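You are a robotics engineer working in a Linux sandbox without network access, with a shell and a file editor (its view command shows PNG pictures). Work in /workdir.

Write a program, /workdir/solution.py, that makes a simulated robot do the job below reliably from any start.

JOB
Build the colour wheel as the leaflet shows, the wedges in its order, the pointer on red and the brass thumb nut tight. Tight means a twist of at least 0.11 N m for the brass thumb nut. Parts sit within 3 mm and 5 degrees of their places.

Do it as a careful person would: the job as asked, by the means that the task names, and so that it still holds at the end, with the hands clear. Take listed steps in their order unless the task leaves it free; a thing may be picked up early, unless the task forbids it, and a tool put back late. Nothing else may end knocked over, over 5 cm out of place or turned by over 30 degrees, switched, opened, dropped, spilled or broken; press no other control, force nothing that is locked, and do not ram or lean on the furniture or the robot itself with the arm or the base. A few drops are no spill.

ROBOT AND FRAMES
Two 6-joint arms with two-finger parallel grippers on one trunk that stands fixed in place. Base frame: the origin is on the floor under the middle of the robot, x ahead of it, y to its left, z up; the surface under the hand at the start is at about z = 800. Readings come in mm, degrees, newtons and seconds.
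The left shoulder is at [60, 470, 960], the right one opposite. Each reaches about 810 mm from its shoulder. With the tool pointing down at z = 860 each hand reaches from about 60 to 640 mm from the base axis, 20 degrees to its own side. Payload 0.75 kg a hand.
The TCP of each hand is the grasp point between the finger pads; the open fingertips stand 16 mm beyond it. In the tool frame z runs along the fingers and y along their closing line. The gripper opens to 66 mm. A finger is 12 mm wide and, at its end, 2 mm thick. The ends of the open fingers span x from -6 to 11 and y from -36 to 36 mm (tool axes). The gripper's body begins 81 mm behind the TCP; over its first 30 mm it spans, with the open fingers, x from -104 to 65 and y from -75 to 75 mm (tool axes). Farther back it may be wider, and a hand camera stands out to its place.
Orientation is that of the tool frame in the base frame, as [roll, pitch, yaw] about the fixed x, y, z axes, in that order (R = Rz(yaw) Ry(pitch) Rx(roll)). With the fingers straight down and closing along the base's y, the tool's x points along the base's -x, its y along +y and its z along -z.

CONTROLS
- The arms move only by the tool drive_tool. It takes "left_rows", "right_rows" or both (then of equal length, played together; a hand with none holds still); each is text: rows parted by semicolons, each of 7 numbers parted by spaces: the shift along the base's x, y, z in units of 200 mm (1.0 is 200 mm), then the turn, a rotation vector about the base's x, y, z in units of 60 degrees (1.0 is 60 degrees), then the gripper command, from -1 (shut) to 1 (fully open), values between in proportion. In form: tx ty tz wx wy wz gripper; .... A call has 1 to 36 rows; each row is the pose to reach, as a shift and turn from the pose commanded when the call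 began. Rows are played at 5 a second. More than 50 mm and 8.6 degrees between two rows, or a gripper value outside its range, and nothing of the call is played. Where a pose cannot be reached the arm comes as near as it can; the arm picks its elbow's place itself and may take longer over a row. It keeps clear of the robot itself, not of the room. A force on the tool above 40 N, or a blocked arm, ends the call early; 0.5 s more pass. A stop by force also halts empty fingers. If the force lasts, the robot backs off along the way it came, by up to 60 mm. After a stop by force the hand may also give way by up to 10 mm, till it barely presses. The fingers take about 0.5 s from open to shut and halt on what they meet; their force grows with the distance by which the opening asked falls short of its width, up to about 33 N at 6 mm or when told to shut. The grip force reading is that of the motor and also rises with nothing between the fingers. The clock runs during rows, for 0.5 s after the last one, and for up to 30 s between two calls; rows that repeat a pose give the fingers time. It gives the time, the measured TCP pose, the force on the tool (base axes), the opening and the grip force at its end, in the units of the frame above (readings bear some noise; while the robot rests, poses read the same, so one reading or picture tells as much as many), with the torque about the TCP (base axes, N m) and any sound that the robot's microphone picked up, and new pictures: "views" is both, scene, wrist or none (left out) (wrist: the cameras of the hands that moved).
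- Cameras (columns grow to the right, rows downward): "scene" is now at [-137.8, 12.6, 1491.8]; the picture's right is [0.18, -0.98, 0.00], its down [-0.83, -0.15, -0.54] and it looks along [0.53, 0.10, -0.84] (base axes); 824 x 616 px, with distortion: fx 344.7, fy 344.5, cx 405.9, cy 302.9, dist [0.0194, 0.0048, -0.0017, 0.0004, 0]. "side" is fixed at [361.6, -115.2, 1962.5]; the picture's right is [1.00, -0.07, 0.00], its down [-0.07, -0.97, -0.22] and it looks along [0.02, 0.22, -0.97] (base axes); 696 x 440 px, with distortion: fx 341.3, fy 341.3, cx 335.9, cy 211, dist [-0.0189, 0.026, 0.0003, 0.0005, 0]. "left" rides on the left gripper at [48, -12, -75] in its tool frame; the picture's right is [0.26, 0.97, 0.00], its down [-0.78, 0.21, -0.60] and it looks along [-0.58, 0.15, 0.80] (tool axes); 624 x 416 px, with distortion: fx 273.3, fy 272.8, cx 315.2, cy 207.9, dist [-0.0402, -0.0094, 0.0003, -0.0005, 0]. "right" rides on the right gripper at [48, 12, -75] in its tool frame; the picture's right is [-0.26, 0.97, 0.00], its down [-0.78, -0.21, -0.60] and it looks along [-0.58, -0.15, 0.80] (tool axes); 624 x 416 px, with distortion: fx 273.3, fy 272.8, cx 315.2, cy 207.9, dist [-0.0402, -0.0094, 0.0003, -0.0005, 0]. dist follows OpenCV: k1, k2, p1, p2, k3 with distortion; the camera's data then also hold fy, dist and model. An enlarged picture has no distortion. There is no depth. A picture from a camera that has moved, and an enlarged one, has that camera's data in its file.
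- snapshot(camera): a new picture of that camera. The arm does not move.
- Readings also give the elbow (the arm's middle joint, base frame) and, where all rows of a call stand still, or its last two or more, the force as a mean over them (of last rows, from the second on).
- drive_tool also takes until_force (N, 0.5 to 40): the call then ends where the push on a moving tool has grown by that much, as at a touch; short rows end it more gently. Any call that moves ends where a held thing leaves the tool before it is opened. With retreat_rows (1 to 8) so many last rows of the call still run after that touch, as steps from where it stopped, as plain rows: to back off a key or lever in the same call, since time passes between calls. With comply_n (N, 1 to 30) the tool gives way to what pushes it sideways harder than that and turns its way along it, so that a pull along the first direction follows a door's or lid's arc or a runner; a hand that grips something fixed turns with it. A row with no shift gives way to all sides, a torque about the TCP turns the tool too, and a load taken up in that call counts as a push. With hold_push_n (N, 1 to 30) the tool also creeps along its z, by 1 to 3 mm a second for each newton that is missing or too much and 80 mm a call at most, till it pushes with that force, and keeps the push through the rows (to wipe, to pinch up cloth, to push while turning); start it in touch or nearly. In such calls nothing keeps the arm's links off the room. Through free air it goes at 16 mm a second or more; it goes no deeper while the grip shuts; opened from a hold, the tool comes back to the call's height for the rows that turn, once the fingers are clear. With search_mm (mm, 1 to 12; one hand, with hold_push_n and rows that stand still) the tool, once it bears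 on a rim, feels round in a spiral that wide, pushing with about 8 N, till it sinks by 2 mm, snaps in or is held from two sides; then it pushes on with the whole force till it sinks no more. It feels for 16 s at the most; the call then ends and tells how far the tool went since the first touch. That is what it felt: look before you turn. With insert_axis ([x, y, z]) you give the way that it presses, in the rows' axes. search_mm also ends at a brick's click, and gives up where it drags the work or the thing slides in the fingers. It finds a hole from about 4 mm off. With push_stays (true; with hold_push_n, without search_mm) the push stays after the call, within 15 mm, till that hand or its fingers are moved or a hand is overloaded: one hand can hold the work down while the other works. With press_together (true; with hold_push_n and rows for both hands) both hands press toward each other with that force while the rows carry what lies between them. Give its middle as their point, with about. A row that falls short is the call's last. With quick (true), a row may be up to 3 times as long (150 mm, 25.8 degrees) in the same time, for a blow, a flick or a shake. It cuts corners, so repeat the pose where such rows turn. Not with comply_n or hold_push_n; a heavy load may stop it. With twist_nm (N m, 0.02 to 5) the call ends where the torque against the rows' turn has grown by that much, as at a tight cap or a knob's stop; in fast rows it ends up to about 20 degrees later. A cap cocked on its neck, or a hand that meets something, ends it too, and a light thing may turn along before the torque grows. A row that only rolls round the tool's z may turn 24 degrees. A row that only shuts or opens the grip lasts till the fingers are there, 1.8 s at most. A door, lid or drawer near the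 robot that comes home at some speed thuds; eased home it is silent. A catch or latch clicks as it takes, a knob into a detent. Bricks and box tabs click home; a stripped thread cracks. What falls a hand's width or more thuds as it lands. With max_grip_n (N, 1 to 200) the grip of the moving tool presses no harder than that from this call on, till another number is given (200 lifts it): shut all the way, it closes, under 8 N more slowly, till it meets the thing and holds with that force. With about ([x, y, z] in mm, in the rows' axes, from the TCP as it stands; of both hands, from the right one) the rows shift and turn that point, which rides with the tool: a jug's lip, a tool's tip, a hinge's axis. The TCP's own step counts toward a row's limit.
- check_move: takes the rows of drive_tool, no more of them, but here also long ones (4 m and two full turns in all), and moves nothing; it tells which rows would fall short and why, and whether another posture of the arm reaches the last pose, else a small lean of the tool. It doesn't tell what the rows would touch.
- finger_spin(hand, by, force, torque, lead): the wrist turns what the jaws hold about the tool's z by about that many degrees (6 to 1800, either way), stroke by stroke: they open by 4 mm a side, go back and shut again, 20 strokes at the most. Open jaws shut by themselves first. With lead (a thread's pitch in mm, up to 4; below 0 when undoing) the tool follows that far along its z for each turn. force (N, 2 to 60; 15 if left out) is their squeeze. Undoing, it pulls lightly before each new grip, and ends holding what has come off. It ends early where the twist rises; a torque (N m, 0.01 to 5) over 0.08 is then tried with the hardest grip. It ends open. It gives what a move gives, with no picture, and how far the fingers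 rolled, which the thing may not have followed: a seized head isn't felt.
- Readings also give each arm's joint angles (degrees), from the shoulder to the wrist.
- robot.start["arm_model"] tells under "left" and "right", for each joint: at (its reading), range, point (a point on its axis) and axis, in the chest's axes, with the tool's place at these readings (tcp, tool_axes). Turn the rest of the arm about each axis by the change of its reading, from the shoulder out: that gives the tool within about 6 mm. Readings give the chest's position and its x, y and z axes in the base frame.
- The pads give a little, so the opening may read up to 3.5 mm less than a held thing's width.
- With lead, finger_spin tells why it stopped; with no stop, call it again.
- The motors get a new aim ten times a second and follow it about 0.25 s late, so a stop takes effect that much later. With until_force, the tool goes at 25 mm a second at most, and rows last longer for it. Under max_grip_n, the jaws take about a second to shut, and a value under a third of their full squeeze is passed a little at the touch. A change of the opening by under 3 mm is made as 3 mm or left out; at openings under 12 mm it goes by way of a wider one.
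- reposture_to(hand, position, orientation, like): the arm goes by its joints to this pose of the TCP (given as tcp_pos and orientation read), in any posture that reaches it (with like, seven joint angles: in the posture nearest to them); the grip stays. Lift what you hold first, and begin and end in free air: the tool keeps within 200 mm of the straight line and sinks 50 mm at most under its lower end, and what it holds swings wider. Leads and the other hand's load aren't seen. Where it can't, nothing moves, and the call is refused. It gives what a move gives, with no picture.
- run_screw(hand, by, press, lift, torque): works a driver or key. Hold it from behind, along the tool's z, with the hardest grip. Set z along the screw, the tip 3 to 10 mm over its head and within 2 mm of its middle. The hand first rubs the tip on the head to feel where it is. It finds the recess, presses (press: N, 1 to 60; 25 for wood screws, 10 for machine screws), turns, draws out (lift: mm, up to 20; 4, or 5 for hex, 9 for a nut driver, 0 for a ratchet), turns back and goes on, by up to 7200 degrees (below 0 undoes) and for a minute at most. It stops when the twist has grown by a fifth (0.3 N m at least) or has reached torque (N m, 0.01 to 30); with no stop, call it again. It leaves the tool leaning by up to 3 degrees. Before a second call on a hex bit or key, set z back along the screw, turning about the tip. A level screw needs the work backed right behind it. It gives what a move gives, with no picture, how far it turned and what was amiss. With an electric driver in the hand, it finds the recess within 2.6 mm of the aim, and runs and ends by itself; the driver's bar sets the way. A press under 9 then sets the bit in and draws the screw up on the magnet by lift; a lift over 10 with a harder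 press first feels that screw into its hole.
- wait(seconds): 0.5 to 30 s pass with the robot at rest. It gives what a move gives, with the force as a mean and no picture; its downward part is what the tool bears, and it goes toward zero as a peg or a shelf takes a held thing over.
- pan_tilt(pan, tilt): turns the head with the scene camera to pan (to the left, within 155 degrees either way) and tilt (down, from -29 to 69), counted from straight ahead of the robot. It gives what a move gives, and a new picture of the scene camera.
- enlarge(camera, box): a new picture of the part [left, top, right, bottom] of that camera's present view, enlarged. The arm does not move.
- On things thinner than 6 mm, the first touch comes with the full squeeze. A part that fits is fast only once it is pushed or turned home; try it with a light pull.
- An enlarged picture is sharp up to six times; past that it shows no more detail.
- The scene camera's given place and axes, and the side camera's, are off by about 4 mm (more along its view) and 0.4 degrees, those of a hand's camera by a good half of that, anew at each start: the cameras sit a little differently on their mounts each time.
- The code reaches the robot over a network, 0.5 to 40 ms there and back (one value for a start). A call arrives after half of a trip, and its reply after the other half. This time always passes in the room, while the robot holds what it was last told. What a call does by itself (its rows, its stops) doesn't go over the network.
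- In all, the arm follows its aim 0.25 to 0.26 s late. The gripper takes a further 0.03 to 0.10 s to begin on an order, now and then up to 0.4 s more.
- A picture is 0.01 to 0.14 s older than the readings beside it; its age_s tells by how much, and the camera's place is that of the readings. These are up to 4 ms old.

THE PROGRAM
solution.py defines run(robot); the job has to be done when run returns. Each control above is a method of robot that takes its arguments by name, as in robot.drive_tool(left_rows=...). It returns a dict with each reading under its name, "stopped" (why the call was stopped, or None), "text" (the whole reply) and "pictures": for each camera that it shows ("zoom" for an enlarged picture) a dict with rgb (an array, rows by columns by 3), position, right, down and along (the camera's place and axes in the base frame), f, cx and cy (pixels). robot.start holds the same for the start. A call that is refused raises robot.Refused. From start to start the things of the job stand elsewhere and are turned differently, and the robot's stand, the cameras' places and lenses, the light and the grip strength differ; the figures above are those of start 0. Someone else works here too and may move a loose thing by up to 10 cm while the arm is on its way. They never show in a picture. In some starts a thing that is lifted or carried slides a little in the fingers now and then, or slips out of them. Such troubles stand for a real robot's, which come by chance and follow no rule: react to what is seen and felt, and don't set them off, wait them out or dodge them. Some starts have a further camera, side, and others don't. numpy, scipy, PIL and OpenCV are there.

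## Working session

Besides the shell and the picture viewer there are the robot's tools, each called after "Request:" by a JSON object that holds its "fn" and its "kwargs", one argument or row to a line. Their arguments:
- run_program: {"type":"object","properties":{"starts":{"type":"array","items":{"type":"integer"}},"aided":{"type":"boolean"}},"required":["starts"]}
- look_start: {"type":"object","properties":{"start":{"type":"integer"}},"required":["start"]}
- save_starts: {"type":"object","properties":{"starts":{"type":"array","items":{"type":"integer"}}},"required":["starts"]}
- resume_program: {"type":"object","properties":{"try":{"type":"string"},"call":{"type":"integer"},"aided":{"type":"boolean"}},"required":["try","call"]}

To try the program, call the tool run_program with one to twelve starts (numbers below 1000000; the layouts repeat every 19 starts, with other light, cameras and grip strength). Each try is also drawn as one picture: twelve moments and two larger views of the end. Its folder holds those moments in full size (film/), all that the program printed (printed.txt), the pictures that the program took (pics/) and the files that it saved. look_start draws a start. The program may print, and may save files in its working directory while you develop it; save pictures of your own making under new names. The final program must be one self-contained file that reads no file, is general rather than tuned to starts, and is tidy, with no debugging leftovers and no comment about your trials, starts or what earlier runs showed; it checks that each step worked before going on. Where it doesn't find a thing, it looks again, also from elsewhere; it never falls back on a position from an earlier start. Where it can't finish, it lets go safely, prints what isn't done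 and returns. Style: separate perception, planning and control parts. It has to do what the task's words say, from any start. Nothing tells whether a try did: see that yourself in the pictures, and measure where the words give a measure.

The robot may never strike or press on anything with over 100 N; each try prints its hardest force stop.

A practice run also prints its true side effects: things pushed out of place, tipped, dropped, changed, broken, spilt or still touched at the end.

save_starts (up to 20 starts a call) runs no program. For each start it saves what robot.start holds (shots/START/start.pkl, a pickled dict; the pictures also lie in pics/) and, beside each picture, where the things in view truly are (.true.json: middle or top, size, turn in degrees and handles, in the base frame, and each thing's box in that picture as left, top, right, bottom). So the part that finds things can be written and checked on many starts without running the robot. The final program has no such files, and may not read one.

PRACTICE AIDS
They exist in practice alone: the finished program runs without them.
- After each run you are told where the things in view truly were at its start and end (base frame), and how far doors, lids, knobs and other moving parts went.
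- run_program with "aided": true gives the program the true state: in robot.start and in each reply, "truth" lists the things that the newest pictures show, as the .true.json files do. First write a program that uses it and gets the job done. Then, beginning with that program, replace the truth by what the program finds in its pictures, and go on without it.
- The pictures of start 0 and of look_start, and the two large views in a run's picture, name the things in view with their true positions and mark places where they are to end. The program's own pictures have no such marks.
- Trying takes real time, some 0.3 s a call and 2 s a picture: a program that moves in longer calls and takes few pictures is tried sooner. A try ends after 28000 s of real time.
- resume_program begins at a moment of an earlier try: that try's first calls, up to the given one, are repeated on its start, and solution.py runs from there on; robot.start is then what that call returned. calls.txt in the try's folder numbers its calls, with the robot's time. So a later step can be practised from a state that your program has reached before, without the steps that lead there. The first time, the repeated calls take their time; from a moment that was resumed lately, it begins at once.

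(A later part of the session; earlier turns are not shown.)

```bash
                    self.note_tray(flattened(fit.pose, BOARD_Z + PLATE))
                    return head, view, fit.pose
        raise Trouble("the base is not to be seen")

    def note_tray(self, tray):
        if self.scene.tray is not None:
            move, rotvec = difference(tray, self.scene.tray)
            if np.linalg.norm(move) > 3.0 or np.linalg.norm(rotvec) > 1.5:
                self.calibrated = []
        self.scene.tray = tray

    def survey(self):
        """Find the tray, the board and the loose parts with the head."""
        scene = self.scene
        head = self.find_tray()[0]
        if scene.board is None:
            scene.board = shift(*scene.tray[:2, 3], BOARD_Z - BOARD_SIZE[2] / 2)
        view = self.zoom(head, scene.board[:3, 3], (150, 450, 0))
        fit = fit_flat(view, Model([(None, BOARD, np.eye(4))], [(TRAY, scene.tray)]), scene.board, 60, (-2, 0, 2))
        LOG("say", "board", fit.pose[:3, 3], yaw_of(fit.pose), fit.support)
        if fit.support > 0.45:
            scene.board = flattened(fit.pose, scene.board[2, 3])
        views = [self.zoom(head, apply(scene.board, [20, 270 * side, 0]), (160, 210, 0)) for side in (1, -1)]
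        for part in scene.parts:
            if part.on_tray is None and part is not self.load:
                merit, fit = max((detect(view, part, scene) for view in views), key=lambda found: found[0])
                LOG("survey", part, merit, fit)
                if merit > 0.6:
                    part.pose = fit.pose

    # --- with a hand --------------------------------------------------------

    def find_camera(self, arm):
        """Find how the hand's camera sits, from its view of the fingers against the bare bench."""
        best = 0.0
        for x, y in ((-40, 540), (0, 470), (-40, 600)):
            self.travel(arm, shift(self.scene.board[0, 3] + x, y * arm.side, 900) @ DOWN)
            mount, score = find_mount([arm.look()], arm.given_mount, arm.gap)
            LOG("say", "mount", score, (mount - arm.given_mount)[:3, 3])
            if score > best:
                arm.mount, best = mount, score
            if score > 0.42:
                return

    def calibrate(self, arm):
        """Find where the hand truly is, from a view of the whole tray."""
        if arm not in self.calibrated:
            self.see_tray(arm, self.look_from_above(arm, self.scene.tray[:3, 3], 120), windows=(25,))
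            self.calibrated.append(arm)

    def see_tray(self, arm, view, covers=(), windows=(8, 20)):
        covers = list(covers) + ([(self.load.solid, arm.tool @ self.held)] if self.load else [])
        for window in windows:
            fit = track_tray(view, self.scene, covers, window)
            LOG("tray", self, arm, view, fit, covers)
            if fit.support > 0.55 and fit.count >= 25:
                arm.kin.calibrate(arm.read, self.scene.tray @ inverse(fit.pose) @ arm.tool)
                return arm.place(view)
        self.calibrated = []
        raise Trouble("the base is not where it was")

    def see_part(self, arm, part, window):
        """Look at a loose part; gives how it differs from what was believed, or None."""
        view = arm.look(part.pose[:3, 3] if part.solid is NUT else None, window + 18)
        merit, fit = track_part(view, part, part.pose, window)
        LOG("part", arm, view, part, merit, fit)
        if merit < 0.5:
            return None
        moved = same_way_round(part, fit.pose, part.pose) @ inverse(part.pose)
        part.pose = moved @ part.pose
        return moved

    def see_neighbours(self, arm, part, offset):
        """Look at the loose parts around one; those out of sight are taken to be off as it was."""
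        near = [other for other in self.scene.parts if other is not part and other.on_tray is None
                and other.pose is not None and np.linalg.norm((other.pose - part.pose)[:3, 3]) < 115]
        view = arm.look() if near else None
        for other in near:
            merit, fit = track_part(view, other, shift(offset) @ other.pose, 14.0)
            LOG("say", "  neighbour", other.name, round(merit, 2), (fit.pose - other.pose)[:3, 3], offset)
            other.pose = fit.pose if merit > 0.62 else shift(offset) @ other.pose

    def see_load(self, arm, view=None, search=False):
        if view is None or self.load.solid is NUT:
            view = arm.look((arm.tool @ self.held)[:3, 3] if self.load.solid is NUT else None, 24)
        merit, fit = track_held(view, self.load, arm.tool, self.held, search)
        LOG("held", self, arm, view, merit, fit)
        if merit > 0.35:
            self.held = fit.pose
        return merit > 0.35

    def lookouts(self, near):
        """Pictures in which a missing part may show: from nearby, from the head, from all over."""
        if self.busy and np.linalg.norm(self.busy.tool[:2, 3] - near[:2]) < 150:
            yield self.busy.look()
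            yield self.look_from_above(self.busy, near, 140)
        middles = [apply(self.scene.board, [30, y, 10]) for y in (-520, -260, 0, 260, 520)]
        middles.sort(key=lambda middle: np.linalg.norm(middle - near))
        head = self.look_ahead()
        for middle in middles:
            yield self.zoom(head, middle, (190, 180, 0))
        for middle in middles:
            arm = min(self.arms, key=lambda arm: np.linalg.norm(arm.kin.shoulder - middle))
            for aside in (-65, 65):
                yield self.look_from_above(arm, middle + [0, aside, 0], 150)

    def sightings(self, part):
        """Poses at which a part may be, the likeliest first."""
        near = (self.scene.board if part.pose is None else part.pose)[:3, 3]
        if part.pose is not None:
            yield part.pose
        for view in self.lookouts(near):
            merit, fit = detect(view, part, self.scene)
            if merit < 0.72:
                merit, fit = max((merit, fit), detect(view, part, self.scene, thorough=True),
                                 key=lambda found: found[0])
            LOG("sighting", view, part, merit, fit)
            if merit > 0.55:
                yield fit.pose


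# =============================================================================
# Control: the job
# =============================================================================

MOST_STEPS = 110
MOST_PICKS = 12
POINTER_PLAY = 2.8
RUNNING_GRIP = 16
STROKE = 310.0
TIGHT_READING = 0.22


class Job(Station):
    """Builds the wheel step by step, choosing each step from what has been seen."""

    def __init__(self, robot):
        super().__init__(robot)
        self.hub, self.pointer, self.nut = self.scene.parts[-3:]
        self.picks = {part.name: 0 for part in self.scene.parts}
        self.ready = self.inspected = self.tight = self.troubled = False

    def next_step(self):
        missing = [part for part in self.scene.parts if part.on_tray is None]
        if self.troubled:
            return self.recover
        if not self.ready:
            return self.get_ready
        if self.load:
            return self.place
        if self.pointer_askew():
            return self.align_pointer
        if missing and (missing[0] is not self.hub or self.inspected):
            return lambda: self.pick(missing[0])
        if not missing and not self.tight:
            return self.tighten
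        return None if self.inspected else self.inspect

    def build(self):
        for _ in range(MOST_STEPS):
            step = self.next_step()
            if step is None or max(self.picks.values()) > MOST_PICKS:
                return
            LOG("step", self, step)
            try:
                step()
            except (Trouble, self.robot.Refused) as trouble:
                print(f"Trying again: {trouble}")
                LOG("trouble", trouble)
                self.troubled = True

    def undone(self):
        jobs = [f"put on the {part.name}" for part in self.scene.parts if part.on_tray is None]
        jobs += ["turn the pointer to red"] * self.pointer_askew()
        jobs += ["tighten the nut"] * (not self.tight)
        return jobs or ["check the wheel"] * (not self.inspected)

    def pointer_askew(self):
        place = self.pointer.on_tray
        return place is not None and bool(abs(yaw_of(place)) > POINTER_PLAY)

    def get_ready(self):
        for arm in self.arms:
            arm.regain_aim()
            self.busy = arm
            self.park()
        self.survey()
        for arm in self.arms:
            self.find_camera(arm)
            self.calibrate(arm)
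        self.ready = True

    def inspect(self):
        """Check with the head that everything on the tray is in its place."""
        _, view, tray = self.find_tray()
        self.inspected = True
        for part in self.scene.parts:
            covered = part is self.hub and self.pointer.on_tray is not None
            if part.on_tray is not None and not covered:
                self.note_place(part, seen_on_tray(view, self.scene, part, tray))
                self.inspected &= part.on_tray is not None

    def note_place(self, part, place):
        if place is None:
            part.pose = self.scene.pose_of(part)
        part.on_tray = place

    # --- when something has gone wrong --------------------------------------

    def get_clear(self):
        """Lift the working hand off whatever it touches, with its load if it still has that."""
        arm = self.busy
        if self.load and arm.gap < 3.0:
            self.load.pose, self.load = arm.tool @ self.held, None
            print("A part has slipped from the fingers.")
        if not self.load and arm.grip < 0 and arm.gap > 3.0:
            arm.set_gap(arm.gap + 10)
        arm.rise(35)
        if not arm.aim_known:
            arm.regain_aim()
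        if not self.load:
            arm.set_gap(FULL_GAP)

    def recover(self):
        if self.busy:
            self.get_clear()
            if self.load and not self.see_load(self.busy, search=True):
                self.shed()
        if self.ready:
            self.survey()
        self.troubled = self.inspected = False

    def shed(self):
        """Put down what the fingers hold, on the nearest free spot, however it lies in them."""
        arm, part = self.busy, self.load
        spot = Planner(self.scene, self.arms, part).free_spot(arm)
        tool = arm.kin.within_reach(shift(*spot[:2], BOARD_Z + TIP_Z + 14) @ turn_z(yaw_of(arm.tool @ DOWN)) @ DOWN)
        self.travel(arm, shift(45 * UP) @ tool)
        arm.line(tool, 4.0, free=False)
        self.let_go(arm, 20, 45)

    def leave(self):
        """Let go safely and take the hands away."""
        for _ in range(3):
            try:
                if self.busy and self.troubled:
                    self.get_clear()
                if self.load:
                    self.shed()
                return self.park()
            except (Trouble, self.robot.Refused):
                self.troubled = True

    # --- picking ------------------------------------------------------------

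    def close_in(self, part):
        """Bring a hand over the part and look; gives the step that takes it, or None."""
        for _ in range(3):
            step = Planner(self.scene, self.arms, part).from_rest()
            LOG("plan", part, step)
            if step.arm is None:
                return None
            self.travel(step.arm, step.take @ shift(0, 0, -55))
            before = part.pose[:3, 3]
            if self.see_part(step.arm, part, 22.0) is None:
                return None
            self.see_neighbours(step.arm, part, part.pose[:3, 3] - before)
            again = Planner(self.scene, self.arms, part).picking(step.arm, step.grasp, part.pose)
            if again.cost < step.cost + 1.5 and np.linalg.norm(difference(again.take, step.take)[1]) < 35:
                break
        return again if again.arm else None

    def pick(self, part):
        self.picks[part.name] += 1
        for part.pose in self.sightings(part):
            step = self.close_in(part)
            if step:
                return self.grasp(part, step)
        self.picks[part.name] += MOST_PICKS // 3
        raise Trouble(f"the {part.name} is not to be found within reach")

    def grasp(self, part, step):
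        arm = step.arm
        arm.line(arm.kin.within_reach(step.take @ shift(0, 0, -24), 9.0))
        moved = self.see_part(arm, part, 6.0)
        if moved is None:
            raise Trouble(f"the {part.name} is no longer where it was")
        take = shift(apply(moved, step.take[:3, 3]) - step.take[:3, 3]) @ step.take
        if step.gap < FULL_GAP - 3:
            arm.set_gap(step.gap)
        arm.line(take, 5.0)
        arm.settle(take, 1.2, 2)
        LOG("at", arm, take)
        arm.shut()
        LOG("shut", arm, step.grasp.width)
        if abs(arm.gap - step.grasp.width + 1.5) > 5:
            arm.set_gap(step.gap)
            raise Trouble(f"the fingers missed the {part.name}")
        self.load, self.held = part, inverse(step.grasp.tool)
        arm.rise(25)
        if not self.see_load(arm, search=True):
            raise Trouble(f"the {part.name} is not in the fingers as it should be")

    # --- placing ------------------------------------------------------------

    def place(self):
        arm, part = self.busy, self.load
        step = Planner(self.scene, self.arms, part).from_hand(arm, Grasp(inverse(self.held), arm.gap))
        LOG("plan", part, step)
        if step.arm is None:
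            return self.shed()
        if step.spot is not None:
            return self.set_down(arm, step.spot)
        self.calibrate(arm)
        self.inspected = False
        {WEDGE: self.insert_wedge, NUT: self.start_nut}.get(part.solid, self.stack)(arm, step)

    def let_go(self, arm, play, height):
        arm.set_gap(arm.gap + play)
        self.load.pose, self.load = arm.tool @ self.held, None
        arm.rise(height)
        arm.set_gap(FULL_GAP)

    def set_down(self, arm, spot):
        part, tool = self.load, spot @ inverse(self.held)
        self.travel(arm, shift(24 * UP) @ tool)
        arm.line(shift(-1.0 * UP) @ tool, 5.0, free=False)
        self.let_go(arm, 14, 35)
        part.pose = levelled(spot)
        part.pose[2, 3] += BOARD_Z - part.solid.lowest(part.pose)

    def tool_for(self, entry):
        """Where the tool is when its load is at that pose relative to its seat."""
        return self.scene.tray @ self.load.seat @ entry @ inverse(self.held)

    def line_up(self, arm, entry, tolerance):
        """Look at the tray and the load, and bring the load to that pose relative to its seat."""
        view, before = arm.look(), self.held
        if not self.see_load(arm, view) or np.linalg.norm(difference(self.held, before)[1]) > 12:
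            raise Trouble(f"the {self.load.name} has slid in the fingers")
        self.see_tray(arm, view)
        goal = self.tool_for(entry)
        if arm.kin.spare_reach(goal) < 3:
            raise Trouble(f"the {self.load.name} is not held so that it reaches its place")
        arm.line(goal, 4.0)
        arm.settle(goal, tolerance)
        LOG("at", arm, goal)

    def press_to(self, arm, entry, speed=3.0):
        """Move the load in touch with the tray; gives by how much it stays too high."""
        goal = self.tool_for(entry)
        arm.line(goal, speed, free=False)
        LOG("at", arm, goal)
        return (arm.tool @ self.held - goal @ self.held)[2, 3]

    def insert_wedge(self, arm, step):
        """Narrow end down into the wide part of the pocket, slide inward, then lay it flat."""
        part, tilt = self.load, tilt_of(step.entry)
        self.travel(arm, self.tool_for(wedge_entry(tilt, ENTRY_PLAY, 32)))
        self.line_up(arm, wedge_entry(tilt, ENTRY_PLAY, 10), 1.2)
        self.line_up(arm, wedge_entry(tilt, ENTRY_PLAY, 8.5), 1.0)
        self.press_to(arm, wedge_entry(tilt, ENTRY_PLAY, -0.5))
        self.press_to(arm, wedge_entry(tilt, -1.0, -0.5), 2.0)
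        flattest = next((angle for angle in np.arange(0.0, tilt)
                         if arm.kin.spare_reach(self.tool_for(wedge_entry(angle))) > 8), tilt)
        if self.press_to(arm, wedge_entry(flattest, -0.8, -1.0)) > 8.0:
            raise Trouble(f"the {part.name} wedge did not go into its pocket")
        self.let_go(arm, 9, 35)
        self.check_seat(arm, part)

    def lower_over_post(self, arm, entry, ledges):
        """Lower the load past ledges of the post, feeling round where it catches on one."""
        bottom = self.load.solid.lowest(self.load.seat)
        top = POST_TOP - bottom
        self.travel(arm, self.tool_for(shift(0, 0, top + 18) @ entry))
        self.line_up(arm, shift(0, 0, top + 4.5) @ entry, 1.1)
        self.line_up(arm, shift(0, 0, top + 3.5) @ entry, 0.7)
        for ledge in ledges:
            below = shift(0, 0, ledge - 8.0 - bottom)
            offsets = [np.zeros(3)] + [radius * heading(a) for radius in (1.3, 2.4) for a in range(0, 360, 60)]
            if all(self.press_to(arm, shift(offset) @ below @ entry) > 5.5 for offset in offsets):
                raise Trouble(f"the {self.load.name} caught on the post")

    def stack(self, arm, step):
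        part = self.load
        self.lower_over_post(arm, step.entry, (POST_TOP, POST_SHOULDER))
        if self.press_to(arm, step.entry) > 6.0:
            raise Trouble(f"the {part.name} did not go all the way down")
        self.let_go(arm, 9, POST_TOP - part.seat[2, 3] + 20)
        self.check_seat(arm, part)

    def check_seat(self, arm, part):
        view = arm.look()
        self.see_tray(arm, view, [(part.solid, self.scene.tray @ part.seat)])
        part.on_tray = seen_on_tray(view, self.scene, part, self.scene.tray)
        if part.on_tray is None:
            print(f"The {part.name} does not sit in its place.")

    def align_pointer(self):
        """Turn the pointer toward red by shutting the fingers around its tip."""
        if self.tight:
            self.loosen()
        self.inspected = False
        yaw = yaw_of(self.pointer.on_tray)
        wanted = turn_z(yaw - np.clip(yaw, -24, 24)) @ self.pointer.seat
        step = Planner(self.scene, self.arms, self.pointer).nudging(self.scene.tray @ wanted)
        if step.arm is None:
            raise Trouble("the pointer's tip is out of reach")
        arm = step.arm
        self.calibrate(arm)
        self.travel(arm, step.take @ shift(0, 0, -36))
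        self.see_tray(arm, arm.look())
        arm.line(step.take, 4.0)
        arm.settle(step.take, 0.7, weights=(1, 1, 1, 0.4, 0.4, 0.4))
        arm.shut(10)
        arm.set_gap(26)
        arm.rise(40)
        arm.set_gap(FULL_GAP)
        self.pointer.on_tray = wanted
        self.check_seat(arm, self.pointer)

    # --- the nut ------------------------------------------------------------

    def start_nut(self, arm, step):
        """Set the nut on the post and give it its first part of a turn."""
        self.lower_over_post(arm, step.entry, (POST_TOP,))
        down = shift(0, 0, THREAD_LENGTH - 2.0) @ step.entry
        turning = [self.tool_for(down @ turn_z(-angle)) for angle in np.arange(0, step.sweep + 1, 7.5)]
        self.load, self.nut.on_tray = None, shift(0, 0, THREAD_LENGTH) @ self.nut.seat
        arm.follow(turning, 30.0, free=False)
        self.release_nut(arm)

    def nut_height(self):
        return self.nut.on_tray[2, 3] - self.nut.seat[2, 3]

    def nut_grasp(self, arm, wrist, pad_x):
        middle = self.scene.pose_of(self.nut)[:3, 3]
        return upright_over(arm.kin, middle, wrist) @ shift(-pad_x, 0, 3.8 - TIP_Z)

    def grip_nut(self, wrist, pad_x, force):
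        """Take the nut on the post, with the wrist's axis through it; gives the arm."""
        arm = min(self.arms, key=lambda arm: lean_of(self.nut_grasp(arm, 0, 0)) - 3 * (arm is self.busy))
        goal = self.nut_grasp(arm, wrist, pad_x)
        move, _ = difference(goal, arm.tool)
        if np.linalg.norm(move) < 14 and angle_between(goal[:3, 2], arm.tool[:3, 2]) < 6:
            arm.roll_to(wrist)
        else:
            self.calibrate(arm)
            self.travel(arm, shift(26 * UP) @ goal)
            arm.set_gap(38)
        view = arm.look()
        self.see_tray(arm, view)
        self.note_place(self.nut, seen_on_tray(view, self.scene, self.nut, self.scene.tray))
        if self.nut.on_tray is None:
            raise Trouble("the nut is not on the post")
        goal = self.nut_grasp(arm, wrist, pad_x)
        arm.line(shift(0.8 * UP) @ goal, 4.0)
        arm.settle(goal, 1.0, 4, weights=(1, 1, 0.9, 0.4, 0.4, 0.05))
        LOG("at", arm, goal)
        arm.shut(force)
        if abs(arm.gap - 2 * NUT_RADIUS + 1) > 3:
            raise Trouble("the fingers missed the nut")
        return arm

    def release_nut(self, arm):
        if arm.aim_known:
            arm.bear(-8.0)
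        arm.set_gap(37)
        arm.rise(4.5)
        if not arm.aim_known:
            arm.rise(20)
            arm.regain_aim()

    def tighten(self):
        """Run the nut down stroke by stroke, pressing lightly so that the base stays put."""
        self.inspected = False
        for _ in range(16):
            arm = self.grip_nut(-155, 0.8, RUNNING_GRIP)
            arm.bear(-1.0 - 0.35 * lean_of(arm.tool))
            LOG("nut", arm, "start")
            seated = arm.wind(STROKE, 0.09)
            LOG("nut", arm, "end")
            self.release_nut(arm)
            if seated and self.nut_height() < 3.5 and self.prove_tight():
                self.tight = True
                arm.rise(30)
                return arm.set_gap(FULL_GAP)
        raise Trouble("the nut does not get tight")

    def prove_tight(self):
        """With the hardest grip, turn on in small steps until the wrist bears the wanted twist."""
        arm = self.grip_nut(-15, 2.5, 200)
        arm.bear(6.0)
        tight = False
        for _ in range(9):
            arm.roll(2.5, 8)
            tight = arm.twist() > TIGHT_READING
            if tight:
                break
        self.release_nut(arm)
        return tight

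    def loosen(self):
        arm = self.grip_nut(45, 1.5, 200)
        arm.bear(6.0)
        self.tight = False
        arm.roll(-90, 8)
        self.release_nut(arm)
        arm.rise(30)
        arm.set_gap(FULL_GAP)


E
cat > z_run.py <<'E'
def run(robot):
    job = Job(robot)
    job.build()
    job.leave()
    undone = job.undone()
    print("Not done: " + "; ".join(undone) + "." if undone else "The colour wheel is built.")
E
python3 - <<'E'
s=open('q_arm.py').read()
s=s.replace('''        self.note(robot.start)
''','''        self.side = np.sign(self.kin.shoulder[1])
        self.note(robot.start)
''')
s=s.replace('''    def look(self, around=None):
        """A picture of the hand's camera; enlarged to just hold these points, if given."""
        if around is None:''','''    def look(self, around=None, radius=0.0):
        """A picture of the hand's camera; enlarged around a point, if one is given."""
        if around is None:''')
s=s.replace('''            box = self.lens.box(apply(self.lens.pose @ inverse(self.tool @ self.mount), around))
''','''            points = around + radius * np.vstack([np.eye(3), -np.eye(3)])
            box = self.lens.box(apply(self.lens.pose @ inverse(self.tool @ self.mount), points))
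''')
open('q_arm.py','w').write(s)
s=open('p_plan.py').read()
s=s.replace('''    def from_rest(self, arms):
        holds = [self.picking(arm, grasp, self.part.pose)
                 for arm in arms for''','''    def free_spot(self, arm):
        """A place on the board that is near the tool and well away from everything."""
        places = [apply(self.scene.board, [x, y, 0]) for x in range(-40, 61, 20) for y in range(-360, 361, 20)]

        def cost(place):
            room = min(np.linalg.norm(pose[:2, 3] - place[:2]) - solid.radius for solid, pose in self.obstacles)
            lean = lean_of(arm.kin.within_reach(shift(place + 40 * UP) @ DOWN))
            return np.linalg.norm(place - arm.tool[:3, 3]) / 10 + lean + 3 * max(60 - room, 0)
        return min(places, key=cost)

    def nudging(self, pose):
        """The best way to shut the fingers around the pointer's tip, when it is at that pose."""
        steps = []
        for arm, yaw, lean in itertools.product(self.arms, (0, 180), range(-40, 41, 5)):
            tool = pose @ shift(44, 0, 0) @ turn_z(yaw) @ DOWN @ turn([0, lean, 0]) @ shift(-PAD_X, 0, 3 - TIP_Z)
            if clearance(tool, 50, self.obstacles) > 2:
                steps.append(Step(float(arm.kin.strain(tool)), arm=arm, take=tool))
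        best = cheapest(steps)
        return best if np.isfinite(best.cost) else Step()

    def from_rest(self):
        holds = [self.picking(arm, grasp, self.part.pose)
                 for arm in self.arms for''')
open('p_plan.py','w').write(s)
s=open('dbg.py').read()
a=s.index("    if kind=='seat':"); b=s.index("    if kind=='say'")
s=s[:a]+'''    if kind=='seat':
        v,sc,p,tray,cov,m,f,off=a; n=_save('seat_'+p.name,v,[(v,model_of(p,cov),f.pose,(0,255,0))],dict(name=p.name,tray=tray,fit=f.pose,on={p.name:p.on_tray for p in sc.parts})); say(n,'SEAT',p.name,'%.2f/%.2f'%(m,f.support),'off %.1f'%off,D(inverse(tray@p.seat)@f.pose,np.eye(4)))
    if kind=='wheel':
        j,v,f=a; n=_save('wheel',v,[(v,j.scene.wheel(),f.pose,(0,255,0))],dict(fit=f.pose,on={p.name:p.on_tray for p in j.scene.parts})); say(n,'wheel %.2f %d'%(f.support,f.count),f.pose[:3,3],'yaw %.1f'%yaw_of(f.pose))
    if kind=='sighting':
        v,p,m,f=a; n=_save('sight_'+p.name,v,[(v,model_of(p),f.pose,(0,255,0))] if f else [],dict(name=p.name)); say(n,'sighting',p.name,'%.2f'%m,f and f.pose[:3,3],f and '%.0f'%tilt_of(f.pose))
    if kind=='step':
        j,s=a; checkpoint(j,s.__name__)
    if kind=='trouble': say('TROUBLE',a[0])
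    if kind=='twist':
        arm,r=a; say('   twist %.3f %.3f'%tuple(r),'lag %.2f'%(arm.kin.solve(arm.aim)-arm.kin.solve(arm.read))[5],'Fz',arm.reply[arm.name+'_ft_force'][2],'gap',arm.gap,arm.tool[:3,3])
    if kind=='nut':
        arm,tag=a; r=arm.reply; h=arm.name; say('   nut',tag,'q6 %.0f lean %.1f Tw %.2f Fz %.1f gap %.1f'%(arm.kin.solve(arm.read)[5],lean_of(arm.tool),arm.read[:3,2]@r[h+'_torque'],r[h+'_ft_force'][2],arm.gap),arm.tool[:3,3])
'''+s[b:]
a=s.index("def checkpoint")
s=s[:a]+'''def checkpoint(job,tag=''):
    st=dict(parts=[(p.pose,p.on_tray) for p in job.scene.parts],tray=job.scene.tray,board=job.scene.board,busy=job.busy and job.busy.name,load=job.load and job.load.name,held=job.held,cal=[a.name for a in job.calibrated],
      extra={k:v for k,v in job.__dict__.items() if k not in('robot','scene','arms','busy','load','held','calibrated','hub','pointer','nut')},
      arms=[{**{k:v for k,v in a.__dict__.items() if k not in('robot','kin','lens','reply')},'kin':a.kin.__dict__,'lens':{**a.lens.raw,'rgb':a.lens.raw['rgb'].shape},'reply':{k:v for k,v in a.reply.items() if k!='pictures'}} for a in job.arms])
    pickle.dump(st,open('ck_%d.pkl'%job.robot.n,'wb')); say('CHECKPOINT',job.robot.n,tag,'t',max(a.reply['clock'] for a in job.arms),'cpu %.0f'%time.process_time())
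def restore(robot,run,n):
    import glob
    st=pickle.load(open(glob.glob('/workdir/runs/%s/ck_%d.pkl'%(run,n))[0],'rb')); job=Job.__new__(Job); job.robot=Spy(robot,n); job.scene=Scene(); job.arms=[]
    for p,(a,b) in zip(job.scene.parts,st['parts']): p.pose,p.on_tray=a,b
    job.scene.tray,job.scene.board=st['tray'],st['board']; job.__dict__.update(st['extra']); job.hub,job.pointer,job.nut=job.scene.parts[-3:]
    for d in st['arms']:
        a=Arm.__new__(Arm); k=Kinematics.__new__(Kinematics); k.__dict__.update(d['kin']); a.__dict__.update(d); a.kin=k; a.lens=View({**d['lens'],'rgb':np.zeros(d['lens']['rgb'],np.uint8)}); a.robot=job.robot; job.arms.append(a)
    job.calibrated=[a for a in job.arms if a.name in st['cal']]
    job.busy={a.name:a for a in job.arms}.get(st['busy']); job.load={p.name:p for p in job.scene.parts}.get(st['load']); job.held=st['held']; return job
def finish(job):
    try: job.build()
    except Exception: say(traceback.format_exc()); print('CRASH'); job.troubled=True
    job.leave(); print('undone',job.undone()); say('END undone',job.undone(),'cpu %.0f'%time.process_time())
'''
open('dbg.py','w').write(s)
open('y0.py','w').write('''def run(robot):
    job=Job(Spy(robot)); finish(job)
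    if LEAFLET:
        p=robot.pan_tilt(pan=0,tilt=35)['pictures']['scene']; h=View(p); x,y=job.scene.board[:2,3]
        cv2.imwrite('leaflet.jpg',job.zoom(h,np.array([x+480,y,960.]),(40,330,170)).raw['rgb'][:,:,::-1])
LEAFLET=True
''')
s=open('lib.py').read()
s=s.replace("np.set_printoptions","LOG=lambda *a:None\nnp.set_printoptions",1)
open('lib.py','w').write(s)
E
sed -i 's/from_rest(arms)/from_rest()/' t13.py; sed -i "s/txt+='>%.0f(%.1f)'%(lean_of(p.seat@s.entry@s.grasp.tool),s.cost)/txt+='>%.0f(%.1f)'%(lean_of(p.seat@s.entry@s.grasp.tool),s.cost)+(' sw%.0f'%s.sweep if s.sweep else '')/" t13.py
./build.sh y0.py; (python3 t13.py 0 1 2 3 4 5 6 7 8 9 > /tmp/a.txt & python3 t13.py 10 11 12 13 14 15 16 17 18 > /tmp/b.txt; wait); cat /tmp/a.txt /tmp/b.txt
```

```text
0 [407.  76.] red:r30>32(3.6) ora:l0>8(0.2) yel:l0>8(0.1) gre:l20>21(1.2) tea:l0>8(0.1) blu:r37>26(2.5) pur:l0>8(0.1) pin:r10>10*l10>13(0.4) hub:l0>0(0.0) poi:r25>25(2.7) nut:l26>25(2.8) sw180 2s
1 [ 516. -130.] red:r15>17(1.2) ora:l10>10*r15>17(0.8) yel:l35>20*t15 r15>17(0.6) gre:r0>8(0.1) tea:l35>20*t15 r10>13(0.4) blu:r5>9(0.1) pur:l10>10*r15>17(0.7) pin:r5>14(2.7) hub:l10>10*r10>10(0.3) poi:r27>10(1.1) nut:l18>25*t30 r5>5(0.3) sw150 5s
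2 [416. -80.] red:r0>8(0.1) ora:l0>0*r5>9(0.2) yel:l10>5*r5>9(0.2) gre:r0>8(0.1) tea:l15>15*r5>9(0.2) blu:r0>8(0.1) pur:l25>26(1.8) pin:r1>8(0.2) hub:l25>25(1.6) poi:r9>0(0.1) nut:l0>0*r0>0(0.1) sw165 5s
3 [402. -78.] red:r0>8(0.1) ora:l6>5*r25>26(1.9) yel:l0>0*r5>9(0.2) gre:r0>8(0.1) tea:l20>21(1.0) blu:r0>8(0.1) pur:l21>21(1.4) pin:r0>8(0.1) hub:l10>25(0.9) poi:r5>5(0.4) nut:l0>0*r0>0(0.0) sw165 4s
4 [516. -30.] red:r41>32(5.7) ora:l0>0*r35>36(3.3) yel:l33>20*t15 r30>31(2.5) gre:r0>4(1.6) tea:l10>10*l30>31(2.3) blu:r20>21(1.1) pur:l30>31(2.5) pin:r35>35*l30>31(2.5) hub:l30>30(2.4) poi:r29>25*t15 r20>20(1.0) nut:l27>30(6.6) sw45 5s
5 [466.  70.] red:r0>0*l35>36(3.9) ora:l25>30(5.6) yel:l10>13(0.6) gre:r0>0*l20>21(1.1) tea:l5>9(0.2) blu:r30>31(2.9) pur:l0>8(0.1) pin:r25>10*t15 l20>21(1.1) hub:l5>5(0.1) poi:r29>5*l5>5(0.1) nut:l0>0(0.1) sw195 5s
6 [366.  20.] red:r10>13(0.4) ora:l10>13(1.0) yel:l5>9(0.2) gre:r0>8(0.1) tea:l0>8(0.1) blu:r10>13(0.3) pur:l0>8(0.1) pin:r0>0*l20>21(1.1) hub:l0>0(0.0) poi:r5>5(0.1) nut:l0>0(0.0) sw195 2s
7 [316. -80.] red:r0>8(0.1) ora:r10>13(0.5) yel:l2>0*r0>8(0.1) gre:r0>8(0.1) tea:l11>13(0.4) blu:r9>13(0.7) pur:l5>9(0.2) pin:r0>8(0.1) hub:l2>15(0.3) poi:r0>0(0.0) nut:l15>15(1.7) sw105 3s
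8 [465.  60.] red:r40>42(6.7) ora:l25>30(6.4) yel:l15>17(0.8) gre:r0>0*l20>21(1.2) tea:l0>8(0.2) blu:r30>31(2.8) pur:l0>8(0.1) pin:r10>10*l20>21(1.2) hub:l4>5(0.1) poi:r0>0*l5>5(0.2) nut:l6>5(0.2) sw150 6s
9 [466. -30.] red:r17>26(1.2) ora:l0>0*r25>26(1.6) yel:l0>0*r20>21(1.4) gre:r0>8(0.1) tea:l15>17(1.0) blu:r10>13(0.5) pur:l20>21(1.1) pin:r25>25*l20>21(1.3) hub:l14>20(1.1) poi:r10>10(0.2) nut:l0>0*r20>20(2.6) sw120 5s
10 [ 417. -135.] red:r0>8(0.1) ora:l0>0*r20>21(1.2) yel:r5>9(0.2) gre:r0>8(0.1) tea:r12>13(2.9) blu:r0>8(0.1) pur:l0>0*r0>8(0.1) pin:r0>8(0.1) hub:l2>5*r0>0(0.0) poi:r0>0(0.0) nut:l0>0*r0>0(0.0) sw165 5s
11 [ 466. -130.] red:r0>8(0.1) ora:l5>5*r0>8(0.2) yel:l25>15*t15 r5>9(0.1) gre:r0>8(0.1) tea:l25>10*t15 r0>8(0.2) blu:r0>8(0.1) pur:l5>5*r5>9(0.2) pin:r2>9(0.3) hub:l5>5*r5>5(0.1) poi:r0>0(0.0) nut:l5>5*r0>0(0.1) sw165 6s
12 [466. -30.] red:r20>21(1.6) ora:r30>31(3.4) yel:l0>0*r20>21(1.4) gre:r0>8(0.1) tea:l15>17(1.0) blu:r10>13(0.5) pur:l20>21(1.1) pin:r19>25*l20>21(1.3) hub:l20>20(1.3) poi:r6>10(2.4) nut:l8>35(4.6) sw105 3s
13 [516. -30.] red:FAIL ora:l0>0*r35>36(3.3) yel:l0>0*r30>31(2.5) gre:r0>4(1.6) tea:l34>20*t15 l30>31(2.3) blu:r20>21(1.2) pur:l25>25(2.7) pin:r35>35*l30>31(2.5) hub:l30>30(2.4) poi:r20>20(1.0) nut:l19>45*t60 r30>30(4.5) sw105 4s
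14 [416. -30.] red:r14>13(0.6) ora:l0>0*r20>21(1.1) yel:l0>0*r15>17(0.8) gre:r13>8(0.3) tea:l10>13(0.4) blu:r5>9(0.2) pur:l5>9(0.3) pin:r5>14(2.4) hub:l5>15(0.4) poi:r0>0(0.0) nut:l15>15(2.1) sw90 3s
15 [466. -80.] red:r10>13(0.4) ora:l0>0*r10>13(0.6) yel:l0>0*r10>13(0.5) gre:r0>8(0.1) tea:l28>31(2.4) blu:r9>9(0.2) pur:l18>5*r10>13(0.6) pin:r0>13(2.2) hub:l27>35(2.4) poi:r18>5(0.9) nut:l5>5*r5>5(0.6) sw135 4s
16 [466.  20.] red:r33>28(4.3) ora:l0>0*r40>41(4.9) yel:l20>24(3.2) gre:r5>6(1.7) tea:l5>9(0.2) blu:r20>21(1.6) pur:l5>9(0.2) pin:r5>5*l30>31(2.4) hub:l10>10(0.5) poi:r25>25(1.6) nut:l15>15(1.6) sw105 3s
17 [316. -30.] red:r18>8(0.4) ora:r15>17(1.2) yel:l15>17(1.1) gre:r0>8(0.1) tea:l0>9(0.1) blu:r0>8(0.1) pur:l0>8(0.1) pin:r0>8(0.1) hub:l8>5(0.1) poi:r5>5(0.1) nut:l0>0(0.0) sw195 2s
18 [366.  70.] red:r22>26(1.5) ora:l0>8(0.1) yel:l5>8(0.1) gre:r10>13(0.6) tea:l0>8(0.1) blu:r20>21(1.1) pur:l0>8(0.1) pin:l12>13(2.7) hub:l0>0(0.0) poi:r20>20(1.8) nut:l0>0(0.0) sw195 2s
```

Request:
{"fn": "run_program", "kwargs": {
  "starts": [6,7,17,2,4,0]
}}

```text
start 6: the program ran to its end; ended at 732 s after 417 calls; force stops 0; side effects: none; picture: runs/015_start6/film.png
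truly, at the start (base frame, mm): colour wheel base middle [366.0, 20.0, 843.0], turned -90.0 degrees; red wedge middle [334.0, -206.0, 820.0], turned -90.0 degrees; orange wedge middle [283.0, 168.0, 820.0], turned -100.0 degrees; yellow wedge middle [354.0, 302.0, 820.0], turned -8.0 degrees; green wedge middle [289.0, -130.0, 820.0], turned 166.0 degrees; teal wedge middle [418.0, 175.0, 820.0], turned 0.0 degrees; blue wedge middle [302.0, -307.0, 820.0], turned -5.0 degrees; purple wedge middle [274.0, 308.0, 820.0], turned -18.0 degrees; pink wedge middle [416.0, -128.0, 820.0], turned 170.0 degrees; grey hub middle [439.0, 411.0, 823.0], turned -25.0 degrees; white pointer middle [446.0, -237.0, 814.0], turned 28.0 degrees; brass thumb nut middle [327.0, 405.0, 817.0], turned 81.0 degrees; colour wheel work board middle [366.0, 20.0, 804.0], turned -90.0 degrees
truly, at the end (base frame, mm): colour wheel base middle [358.0, 24.0, 843.0], turned -95.0 degrees; red wedge middle [424.0, 19.0, 835.0], turned -5.0 degrees; orange wedge middle [401.0, -26.0, 835.0], turned -50.0 degrees; yellow wedge middle [353.0, -42.0, 835.0], turned -95.0 degrees; green wedge middle [307.0, -18.0, 835.0], turned -140.0 degrees; teal wedge middle [291.0, 31.0, 835.0], turned 175.0 degrees; blue wedge middle [315.0, 76.0, 835.0], turned 130.0 degrees; purple wedge middle [364.0, 91.0, 835.0], turned 85.0 degrees; pink wedge middle [409.0, 67.0, 835.0], turned 40.0 degrees; grey hub middle [358.0, 25.0, 838.0], turned 45.0 degrees; white pointer middle [374.0, 23.0, 857.0], turned -95.0 degrees; brass thumb nut middle [358.0, 24.0, 871.0], turned 80.0 degrees
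undone []

start 7: the program ran to its end; ended at 811 s after 445 calls; force stops 0; side effects: none; picture: runs/015_start7/film.png
truly, at the start (base frame, mm): colour wheel base middle [316.0, -80.0, 843.0], turned -90.0 degrees; red wedge middle [247.0, -321.0, 820.0], turned -16.0 degrees; orange wedge middle [266.0, 86.0, 820.0], turned -65.0 degrees; yellow wedge middle [445.0, 178.0, 821.0], turned -104.0 degrees; green wedge middle [271.0, -230.0, 820.0], turned 170.0 degrees; teal wedge middle [436.0, 76.0, 821.0], turned 166.0 degrees; blue wedge middle [277.0, -497.0, 817.0], turned -128.0 degrees; purple wedge middle [248.0, 172.0, 820.0], turned 2.0 degrees; pink wedge middle [366.0, -228.0, 820.0], turned 170.0 degrees; grey hub middle [411.0, 329.0, 821.0], turned 121.0 degrees; white pointer middle [357.0, -382.0, 814.0], turned -111.0 degrees; brass thumb nut middle [294.0, 335.0, 808.0], turned 112.0 degrees; colour wheel work board middle [316.0, -80.0, 804.0], turned -90.0 degrees
truly, at the end (base frame, mm): colour wheel base middle [314.0, -81.0, 843.0], turned -90.0 degrees; red wedge middle [381.0, -80.0, 835.0], turned 0.0 degrees; orange wedge middle [362.0, -128.0, 835.0], turned -45.0 degrees; yellow wedge middle [315.0, -147.0, 835.0], turned -90.0 degrees; green wedge middle [268.0, -128.0, 835.0], turned -135.0 degrees; teal wedge middle [248.0, -82.0, 835.0], turned -180.0 degrees; blue wedge middle [267.0, -33.0, 835.0], turned 136.0 degrees; purple wedge middle [314.0, -14.0, 835.0], turned 91.0 degrees; pink wedge middle [361.0, -34.0, 835.0], turned 46.0 degrees; grey hub middle [314.0, -81.0, 838.0], turned -28.0 degrees; white pointer middle [331.0, -81.0, 857.0], turned -90.0 degrees; brass thumb nut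 middle [314.0, -81.0, 871.0], turned 60.0 degrees
Trying again: the left arm stopped early: stopped in row 7 (left hand): the held thing left the tool; the commanded pose is now the measured one
A part has slipped from the fingers.
Trying again: the left arm stopped early: stopped in row 7 (left hand): the held thing left the tool; the commanded pose is now the measured one
A part has slipped from the fingers.
undone []

start 17: the program ran to its end; ended at 728 s after 424 calls; force stops 0; side effects: none; picture: runs/015_start17/film.png
truly, at the start (base frame, mm): colour wheel base middle [316.0, -30.0, 843.0], turned -90.0 degrees; red wedge middle [383.0, -440.0, 817.0], turned 93.0 degrees; orange wedge middle [271.0, 125.0, 820.0], turned -180.0 degrees; yellow wedge middle [374.0, 156.0, 820.0], turned -160.0 degrees; green wedge middle [389.0, -312.0, 820.0], turned 65.0 degrees; teal wedge middle [442.0, 315.0, 819.0], turned -86.0 degrees; blue wedge middle [242.0, -355.0, 820.0], turned 42.0 degrees; purple wedge middle [271.0, 230.0, 820.0], turned -10.0 degrees; pink wedge middle [303.0, -217.0, 820.0], turned 105.0 degrees; grey hub middle [235.0, 388.0, 819.0], turned 91.0 degrees; white pointer middle [354.0, -375.0, 814.0], turned -90.0 degrees; brass thumb nut middle [314.0, 350.0, 817.0], turned 28.0 degrees; colour wheel work board middle [316.0, -30.0, 804.0], turned -90.0 degrees
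truly, at the end (base frame, mm): colour wheel base middle [311.0, -24.0, 843.0], turned -93.0 degrees; red wedge middle [378.0, -28.0, 835.0], turned -3.0 degrees; orange wedge middle [356.0, -74.0, 835.0], turned -48.0 degrees; yellow wedge middle [308.0, -91.0, 835.0], turned -93.0 degrees; green wedge middle [261.0, -69.0, 835.0], turned -138.0 degrees; teal wedge middle [245.0, -21.0, 835.0], turned 176.0 degrees; blue wedge middle [266.0, 26.0, 835.0], turned 132.0 degrees; purple wedge middle [315.0, 43.0, 835.0], turned 86.0 degrees; pink wedge middle [361.0, 21.0, 835.0], turned 41.0 degrees; grey hub middle [311.0, -25.0, 838.0], turned -17.0 degrees; white pointer middle [327.0, -25.0, 857.0], turned -94.0 degrees; brass thumb nut middle [311.0, -24.0, 871.0], turned 28.0 degrees
undone []

start 2: the program ran to its end; ended at 962 s after 542 calls; force stops 0; side effects: none; picture: runs/015_start2/film.png
truly, at the start (base frame, mm): colour wheel base middle [416.0, -80.0, 843.0], turned -90.0 degrees; red wedge middle [439.0, -281.0, 820.0], turned 81.0 degrees; orange wedge middle [442.0, 187.0, 820.0], turned -108.0 degrees; yellow wedge middle [529.0, 343.0, 816.0], turned -140.0 degrees; green wedge middle [320.0, -223.0, 820.0], turned 71.0 degrees; teal wedge middle [512.0, 72.0, 820.0], turned -3.0 degrees; blue wedge middle [331.0, -449.0, 820.0], turned -53.0 degrees; purple wedge middle [332.0, 201.0, 820.0], turned 105.0 degrees; pink wedge middle [548.0, -337.0, 821.0], turned 179.0 degrees; grey hub middle [436.0, 301.0, 823.0], turned 96.0 degrees; white pointer middle [522.0, -490.0, 813.0], turned -158.0 degrees; brass thumb nut middle [359.0, 125.0, 817.0], turned -40.0 degrees; colour wheel work board middle [416.0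, -80.0, 804.0], turned -90.0 degrees
truly, at the end (base frame, mm): colour wheel base middle [410.0, -85.0, 843.0], turned -93.0 degrees; red wedge middle [477.0, -88.0, 835.0], turned -3.0 degrees; orange wedge middle [454.0, -134.0, 835.0], turned -48.0 degrees; yellow wedge middle [406.0, -151.0, 835.0], turned -93.0 degrees; green wedge middle [360.0, -129.0, 835.0], turned -138.0 degrees; teal wedge middle [343.0, -82.0, 835.0], turned 177.0 degrees; blue wedge middle [365.0, -35.0, 835.0], turned 132.0 degrees; purple wedge middle [414.0, -19.0, 835.0], turned 87.0 degrees; pink wedge middle [459.0, -41.0, 835.0], turned 42.0 degrees; grey hub middle [410.0, -85.0, 838.0], turned 136.0 degrees; white pointer middle [426.0, -85.0, 857.0], turned -92.0 degrees; brass thumb nut middle [410.0, -85.0, 871.0], turned -164.0 degrees
The orange does not sit in its place.
Trying again: the right arm stopped early: stopped in row 15 (right hand): the held thing left the tool; the commanded pose is now the measured one
A part has slipped from the fingers.
Trying again: the base is not where it was
Trying again: the right arm stopped early: stopped in row 7 (right hand): the held thing left the tool; the commanded pose is now the measured one
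A part has slipped from the fingers.
undone []

start 4: the program ran to its end; ended at 1262 s after 680 calls; force stops 3, the hardest at 49 N; side effects: none; picture: runs/015_start4/film.png
truly, at the start (base frame, mm): colour wheel base middle [516.0, -30.0, 843.0], turned -90.0 degrees; red wedge middle [540.0, -448.0, 816.0], turned 34.0 degrees; orange wedge middle [437.0, 134.0, 820.0], turned -78.0 degrees; yellow wedge middle [639.0, 118.0, 821.0], turned 87.0 degrees; green wedge middle [471.0, -180.0, 820.0], turned 170.0 degrees; teal wedge middle [539.0, 129.0, 820.0], turned 0.0 degrees; blue wedge middle [421.0, -358.0, 820.0], turned 37.0 degrees; purple wedge middle [471.0, 230.0, 820.0], turned -10.0 degrees; pink wedge middle [566.0, -178.0, 820.0], turned 170.0 degrees; grey hub middle [625.0, 358.0, 823.0], turned 41.0 degrees; white pointer middle [629.0, -339.0, 814.0], turned 164.0 degrees; brass thumb nut middle [641.0, 266.0, 812.0], turned -64.0 degrees; colour wheel work board middle [516.0, -30.0, 804.0], turned -90.0 degrees
truly, at the end (base frame, mm): colour wheel base middle [516.0, -30.0, 843.0], turned -90.0 degrees; red wedge middle [583.0, -30.0, 835.0], turned 0.0 degrees; orange wedge middle [564.0, -77.0, 835.0], turned -45.0 degrees; yellow wedge middle [516.0, -97.0, 835.0], turned -90.0 degrees; green wedge middle [469.0, -78.0, 835.0], turned -136.0 degrees; teal wedge middle [449.0, -30.0, 835.0], turned -180.0 degrees; blue wedge middle [468.0, 17.0, 835.0], turned 135.0 degrees; purple wedge middle [516.0, 36.0, 835.0], turned 90.0 degrees; pink wedge middle [564.0, 17.0, 835.0], turned 45.0 degrees; grey hub middle [516.0, -30.0, 838.0], turned -27.0 degrees; white pointer middle [532.0, -30.0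, 857.0], turned -90.0 degrees; brass thumb nut middle [476.0, 146.0, 817.0], turned 137.0 degrees
Trying again: the left arm stopped early: stopped in row 36 (left hand): the held thing left the tool; the commanded pose is now the measured one
A part has slipped from the fingers.
Trying again: the teal is no longer where it was
Trying again: the fingers missed the pointer
Trying again: the right arm stopped early: stopped in row 3 (right hand): the force on the tool passed its limit at 40 N (the readings are from after the stop); the commanded pose is now the measured one
Trying again: the right arm stopped early: stopped in row 3 (right hand): the force on the tool passed its limit at 40 N (the readings are from after the stop); the commanded pose is now the measured one
Trying again: the right arm stopped early: stopped in row 1 (right hand): the force on the tool passed its limit at 49 N (the readings are from after the stop); the commanded pose is now the measured one
Trying again: the left arm stopped early: stopped in row 7 (left hand): the held thing left the tool; the commanded pose is now the measured one
A part has slipped from the fingers.
undone ['put on the nut', 'tighten the nut']

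start 0: the program ran to its end; ended at 963 s after 544 calls; force stops 0; side effects: none; picture: runs/015_start0/film.png
truly, at the start (base frame, mm): colour wheel base middle [407.0, 76.0, 843.0], turned -90.0 degrees; red wedge middle [498.0, -176.0, 820.0], turned -82.0 degrees; orange wedge middle [362.0, 232.0, 820.0], turned 180.0 degrees; yellow wedge middle [316.0, 469.0, 820.0], turned 45.0 degrees; green wedge middle [361.0, -73.0, 820.0], turned 170.0 degrees; teal wedge middle [500.0, 341.0, 820.0], turned 18.0 degrees; blue wedge middle [400.0, -336.0, 818.0], turned -177.0 degrees; purple wedge middle [380.0, 365.0, 820.0], turned -25.0 degrees; pink wedge middle [513.0, -98.0, 820.0], turned -110.0 degrees; grey hub middle [468.0, 249.0, 823.0], turned -62.0 degrees; white pointer middle [359.0, -240.0, 814.0], turned 106.0 degrees; brass thumb nut middle [528.0, 435.0, 812.0], turned -152.0 degrees; colour wheel work board middle [407.0, 76.0, 804.0], turned -90.0 degrees
truly, at the end (base frame, mm): colour wheel base middle [403.0, 79.0, 843.0], turned -91.0 degrees; red wedge middle [470.0, 78.0, 835.0], turned -1.0 degrees; orange wedge middle [450.0, 32.0, 835.0], turned -46.0 degrees; yellow wedge middle [402.0, 13.0, 835.0], turned -91.0 degrees; green wedge middle [355.0, 32.0, 835.0], turned -136.0 degrees; teal wedge middle [336.0, 81.0, 835.0], turned 180.0 degrees; blue wedge middle [357.0, 127.0, 835.0], turned 135.0 degrees; purple wedge middle [405.0, 146.0, 835.0], turned 89.0 degrees; pink wedge middle [451.0, 126.0, 835.0], turned 44.0 degrees; grey hub middle [404.0, 79.0, 838.0], turned -62.0 degrees; white pointer middle [419.0, 80.0, 857.0], turned -91.0 degrees; brass thumb nut middle [403.0, 79.0, 871.0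], turned -161.0 degrees
Trying again: the pink wedge did not go into its pocket
The pink does not sit in its place.
Trying again: the pink wedge did not go into its pocket
Trying again: the pink wedge did not go into its pocket
Trying again: the pink wedge did not go into its pocket
Trying again: the pink wedge did not go into its pocket
Trying again: the pink wedge did not go into its pocket
Trying again: the pointer is not held so that it reaches its place
undone []
```

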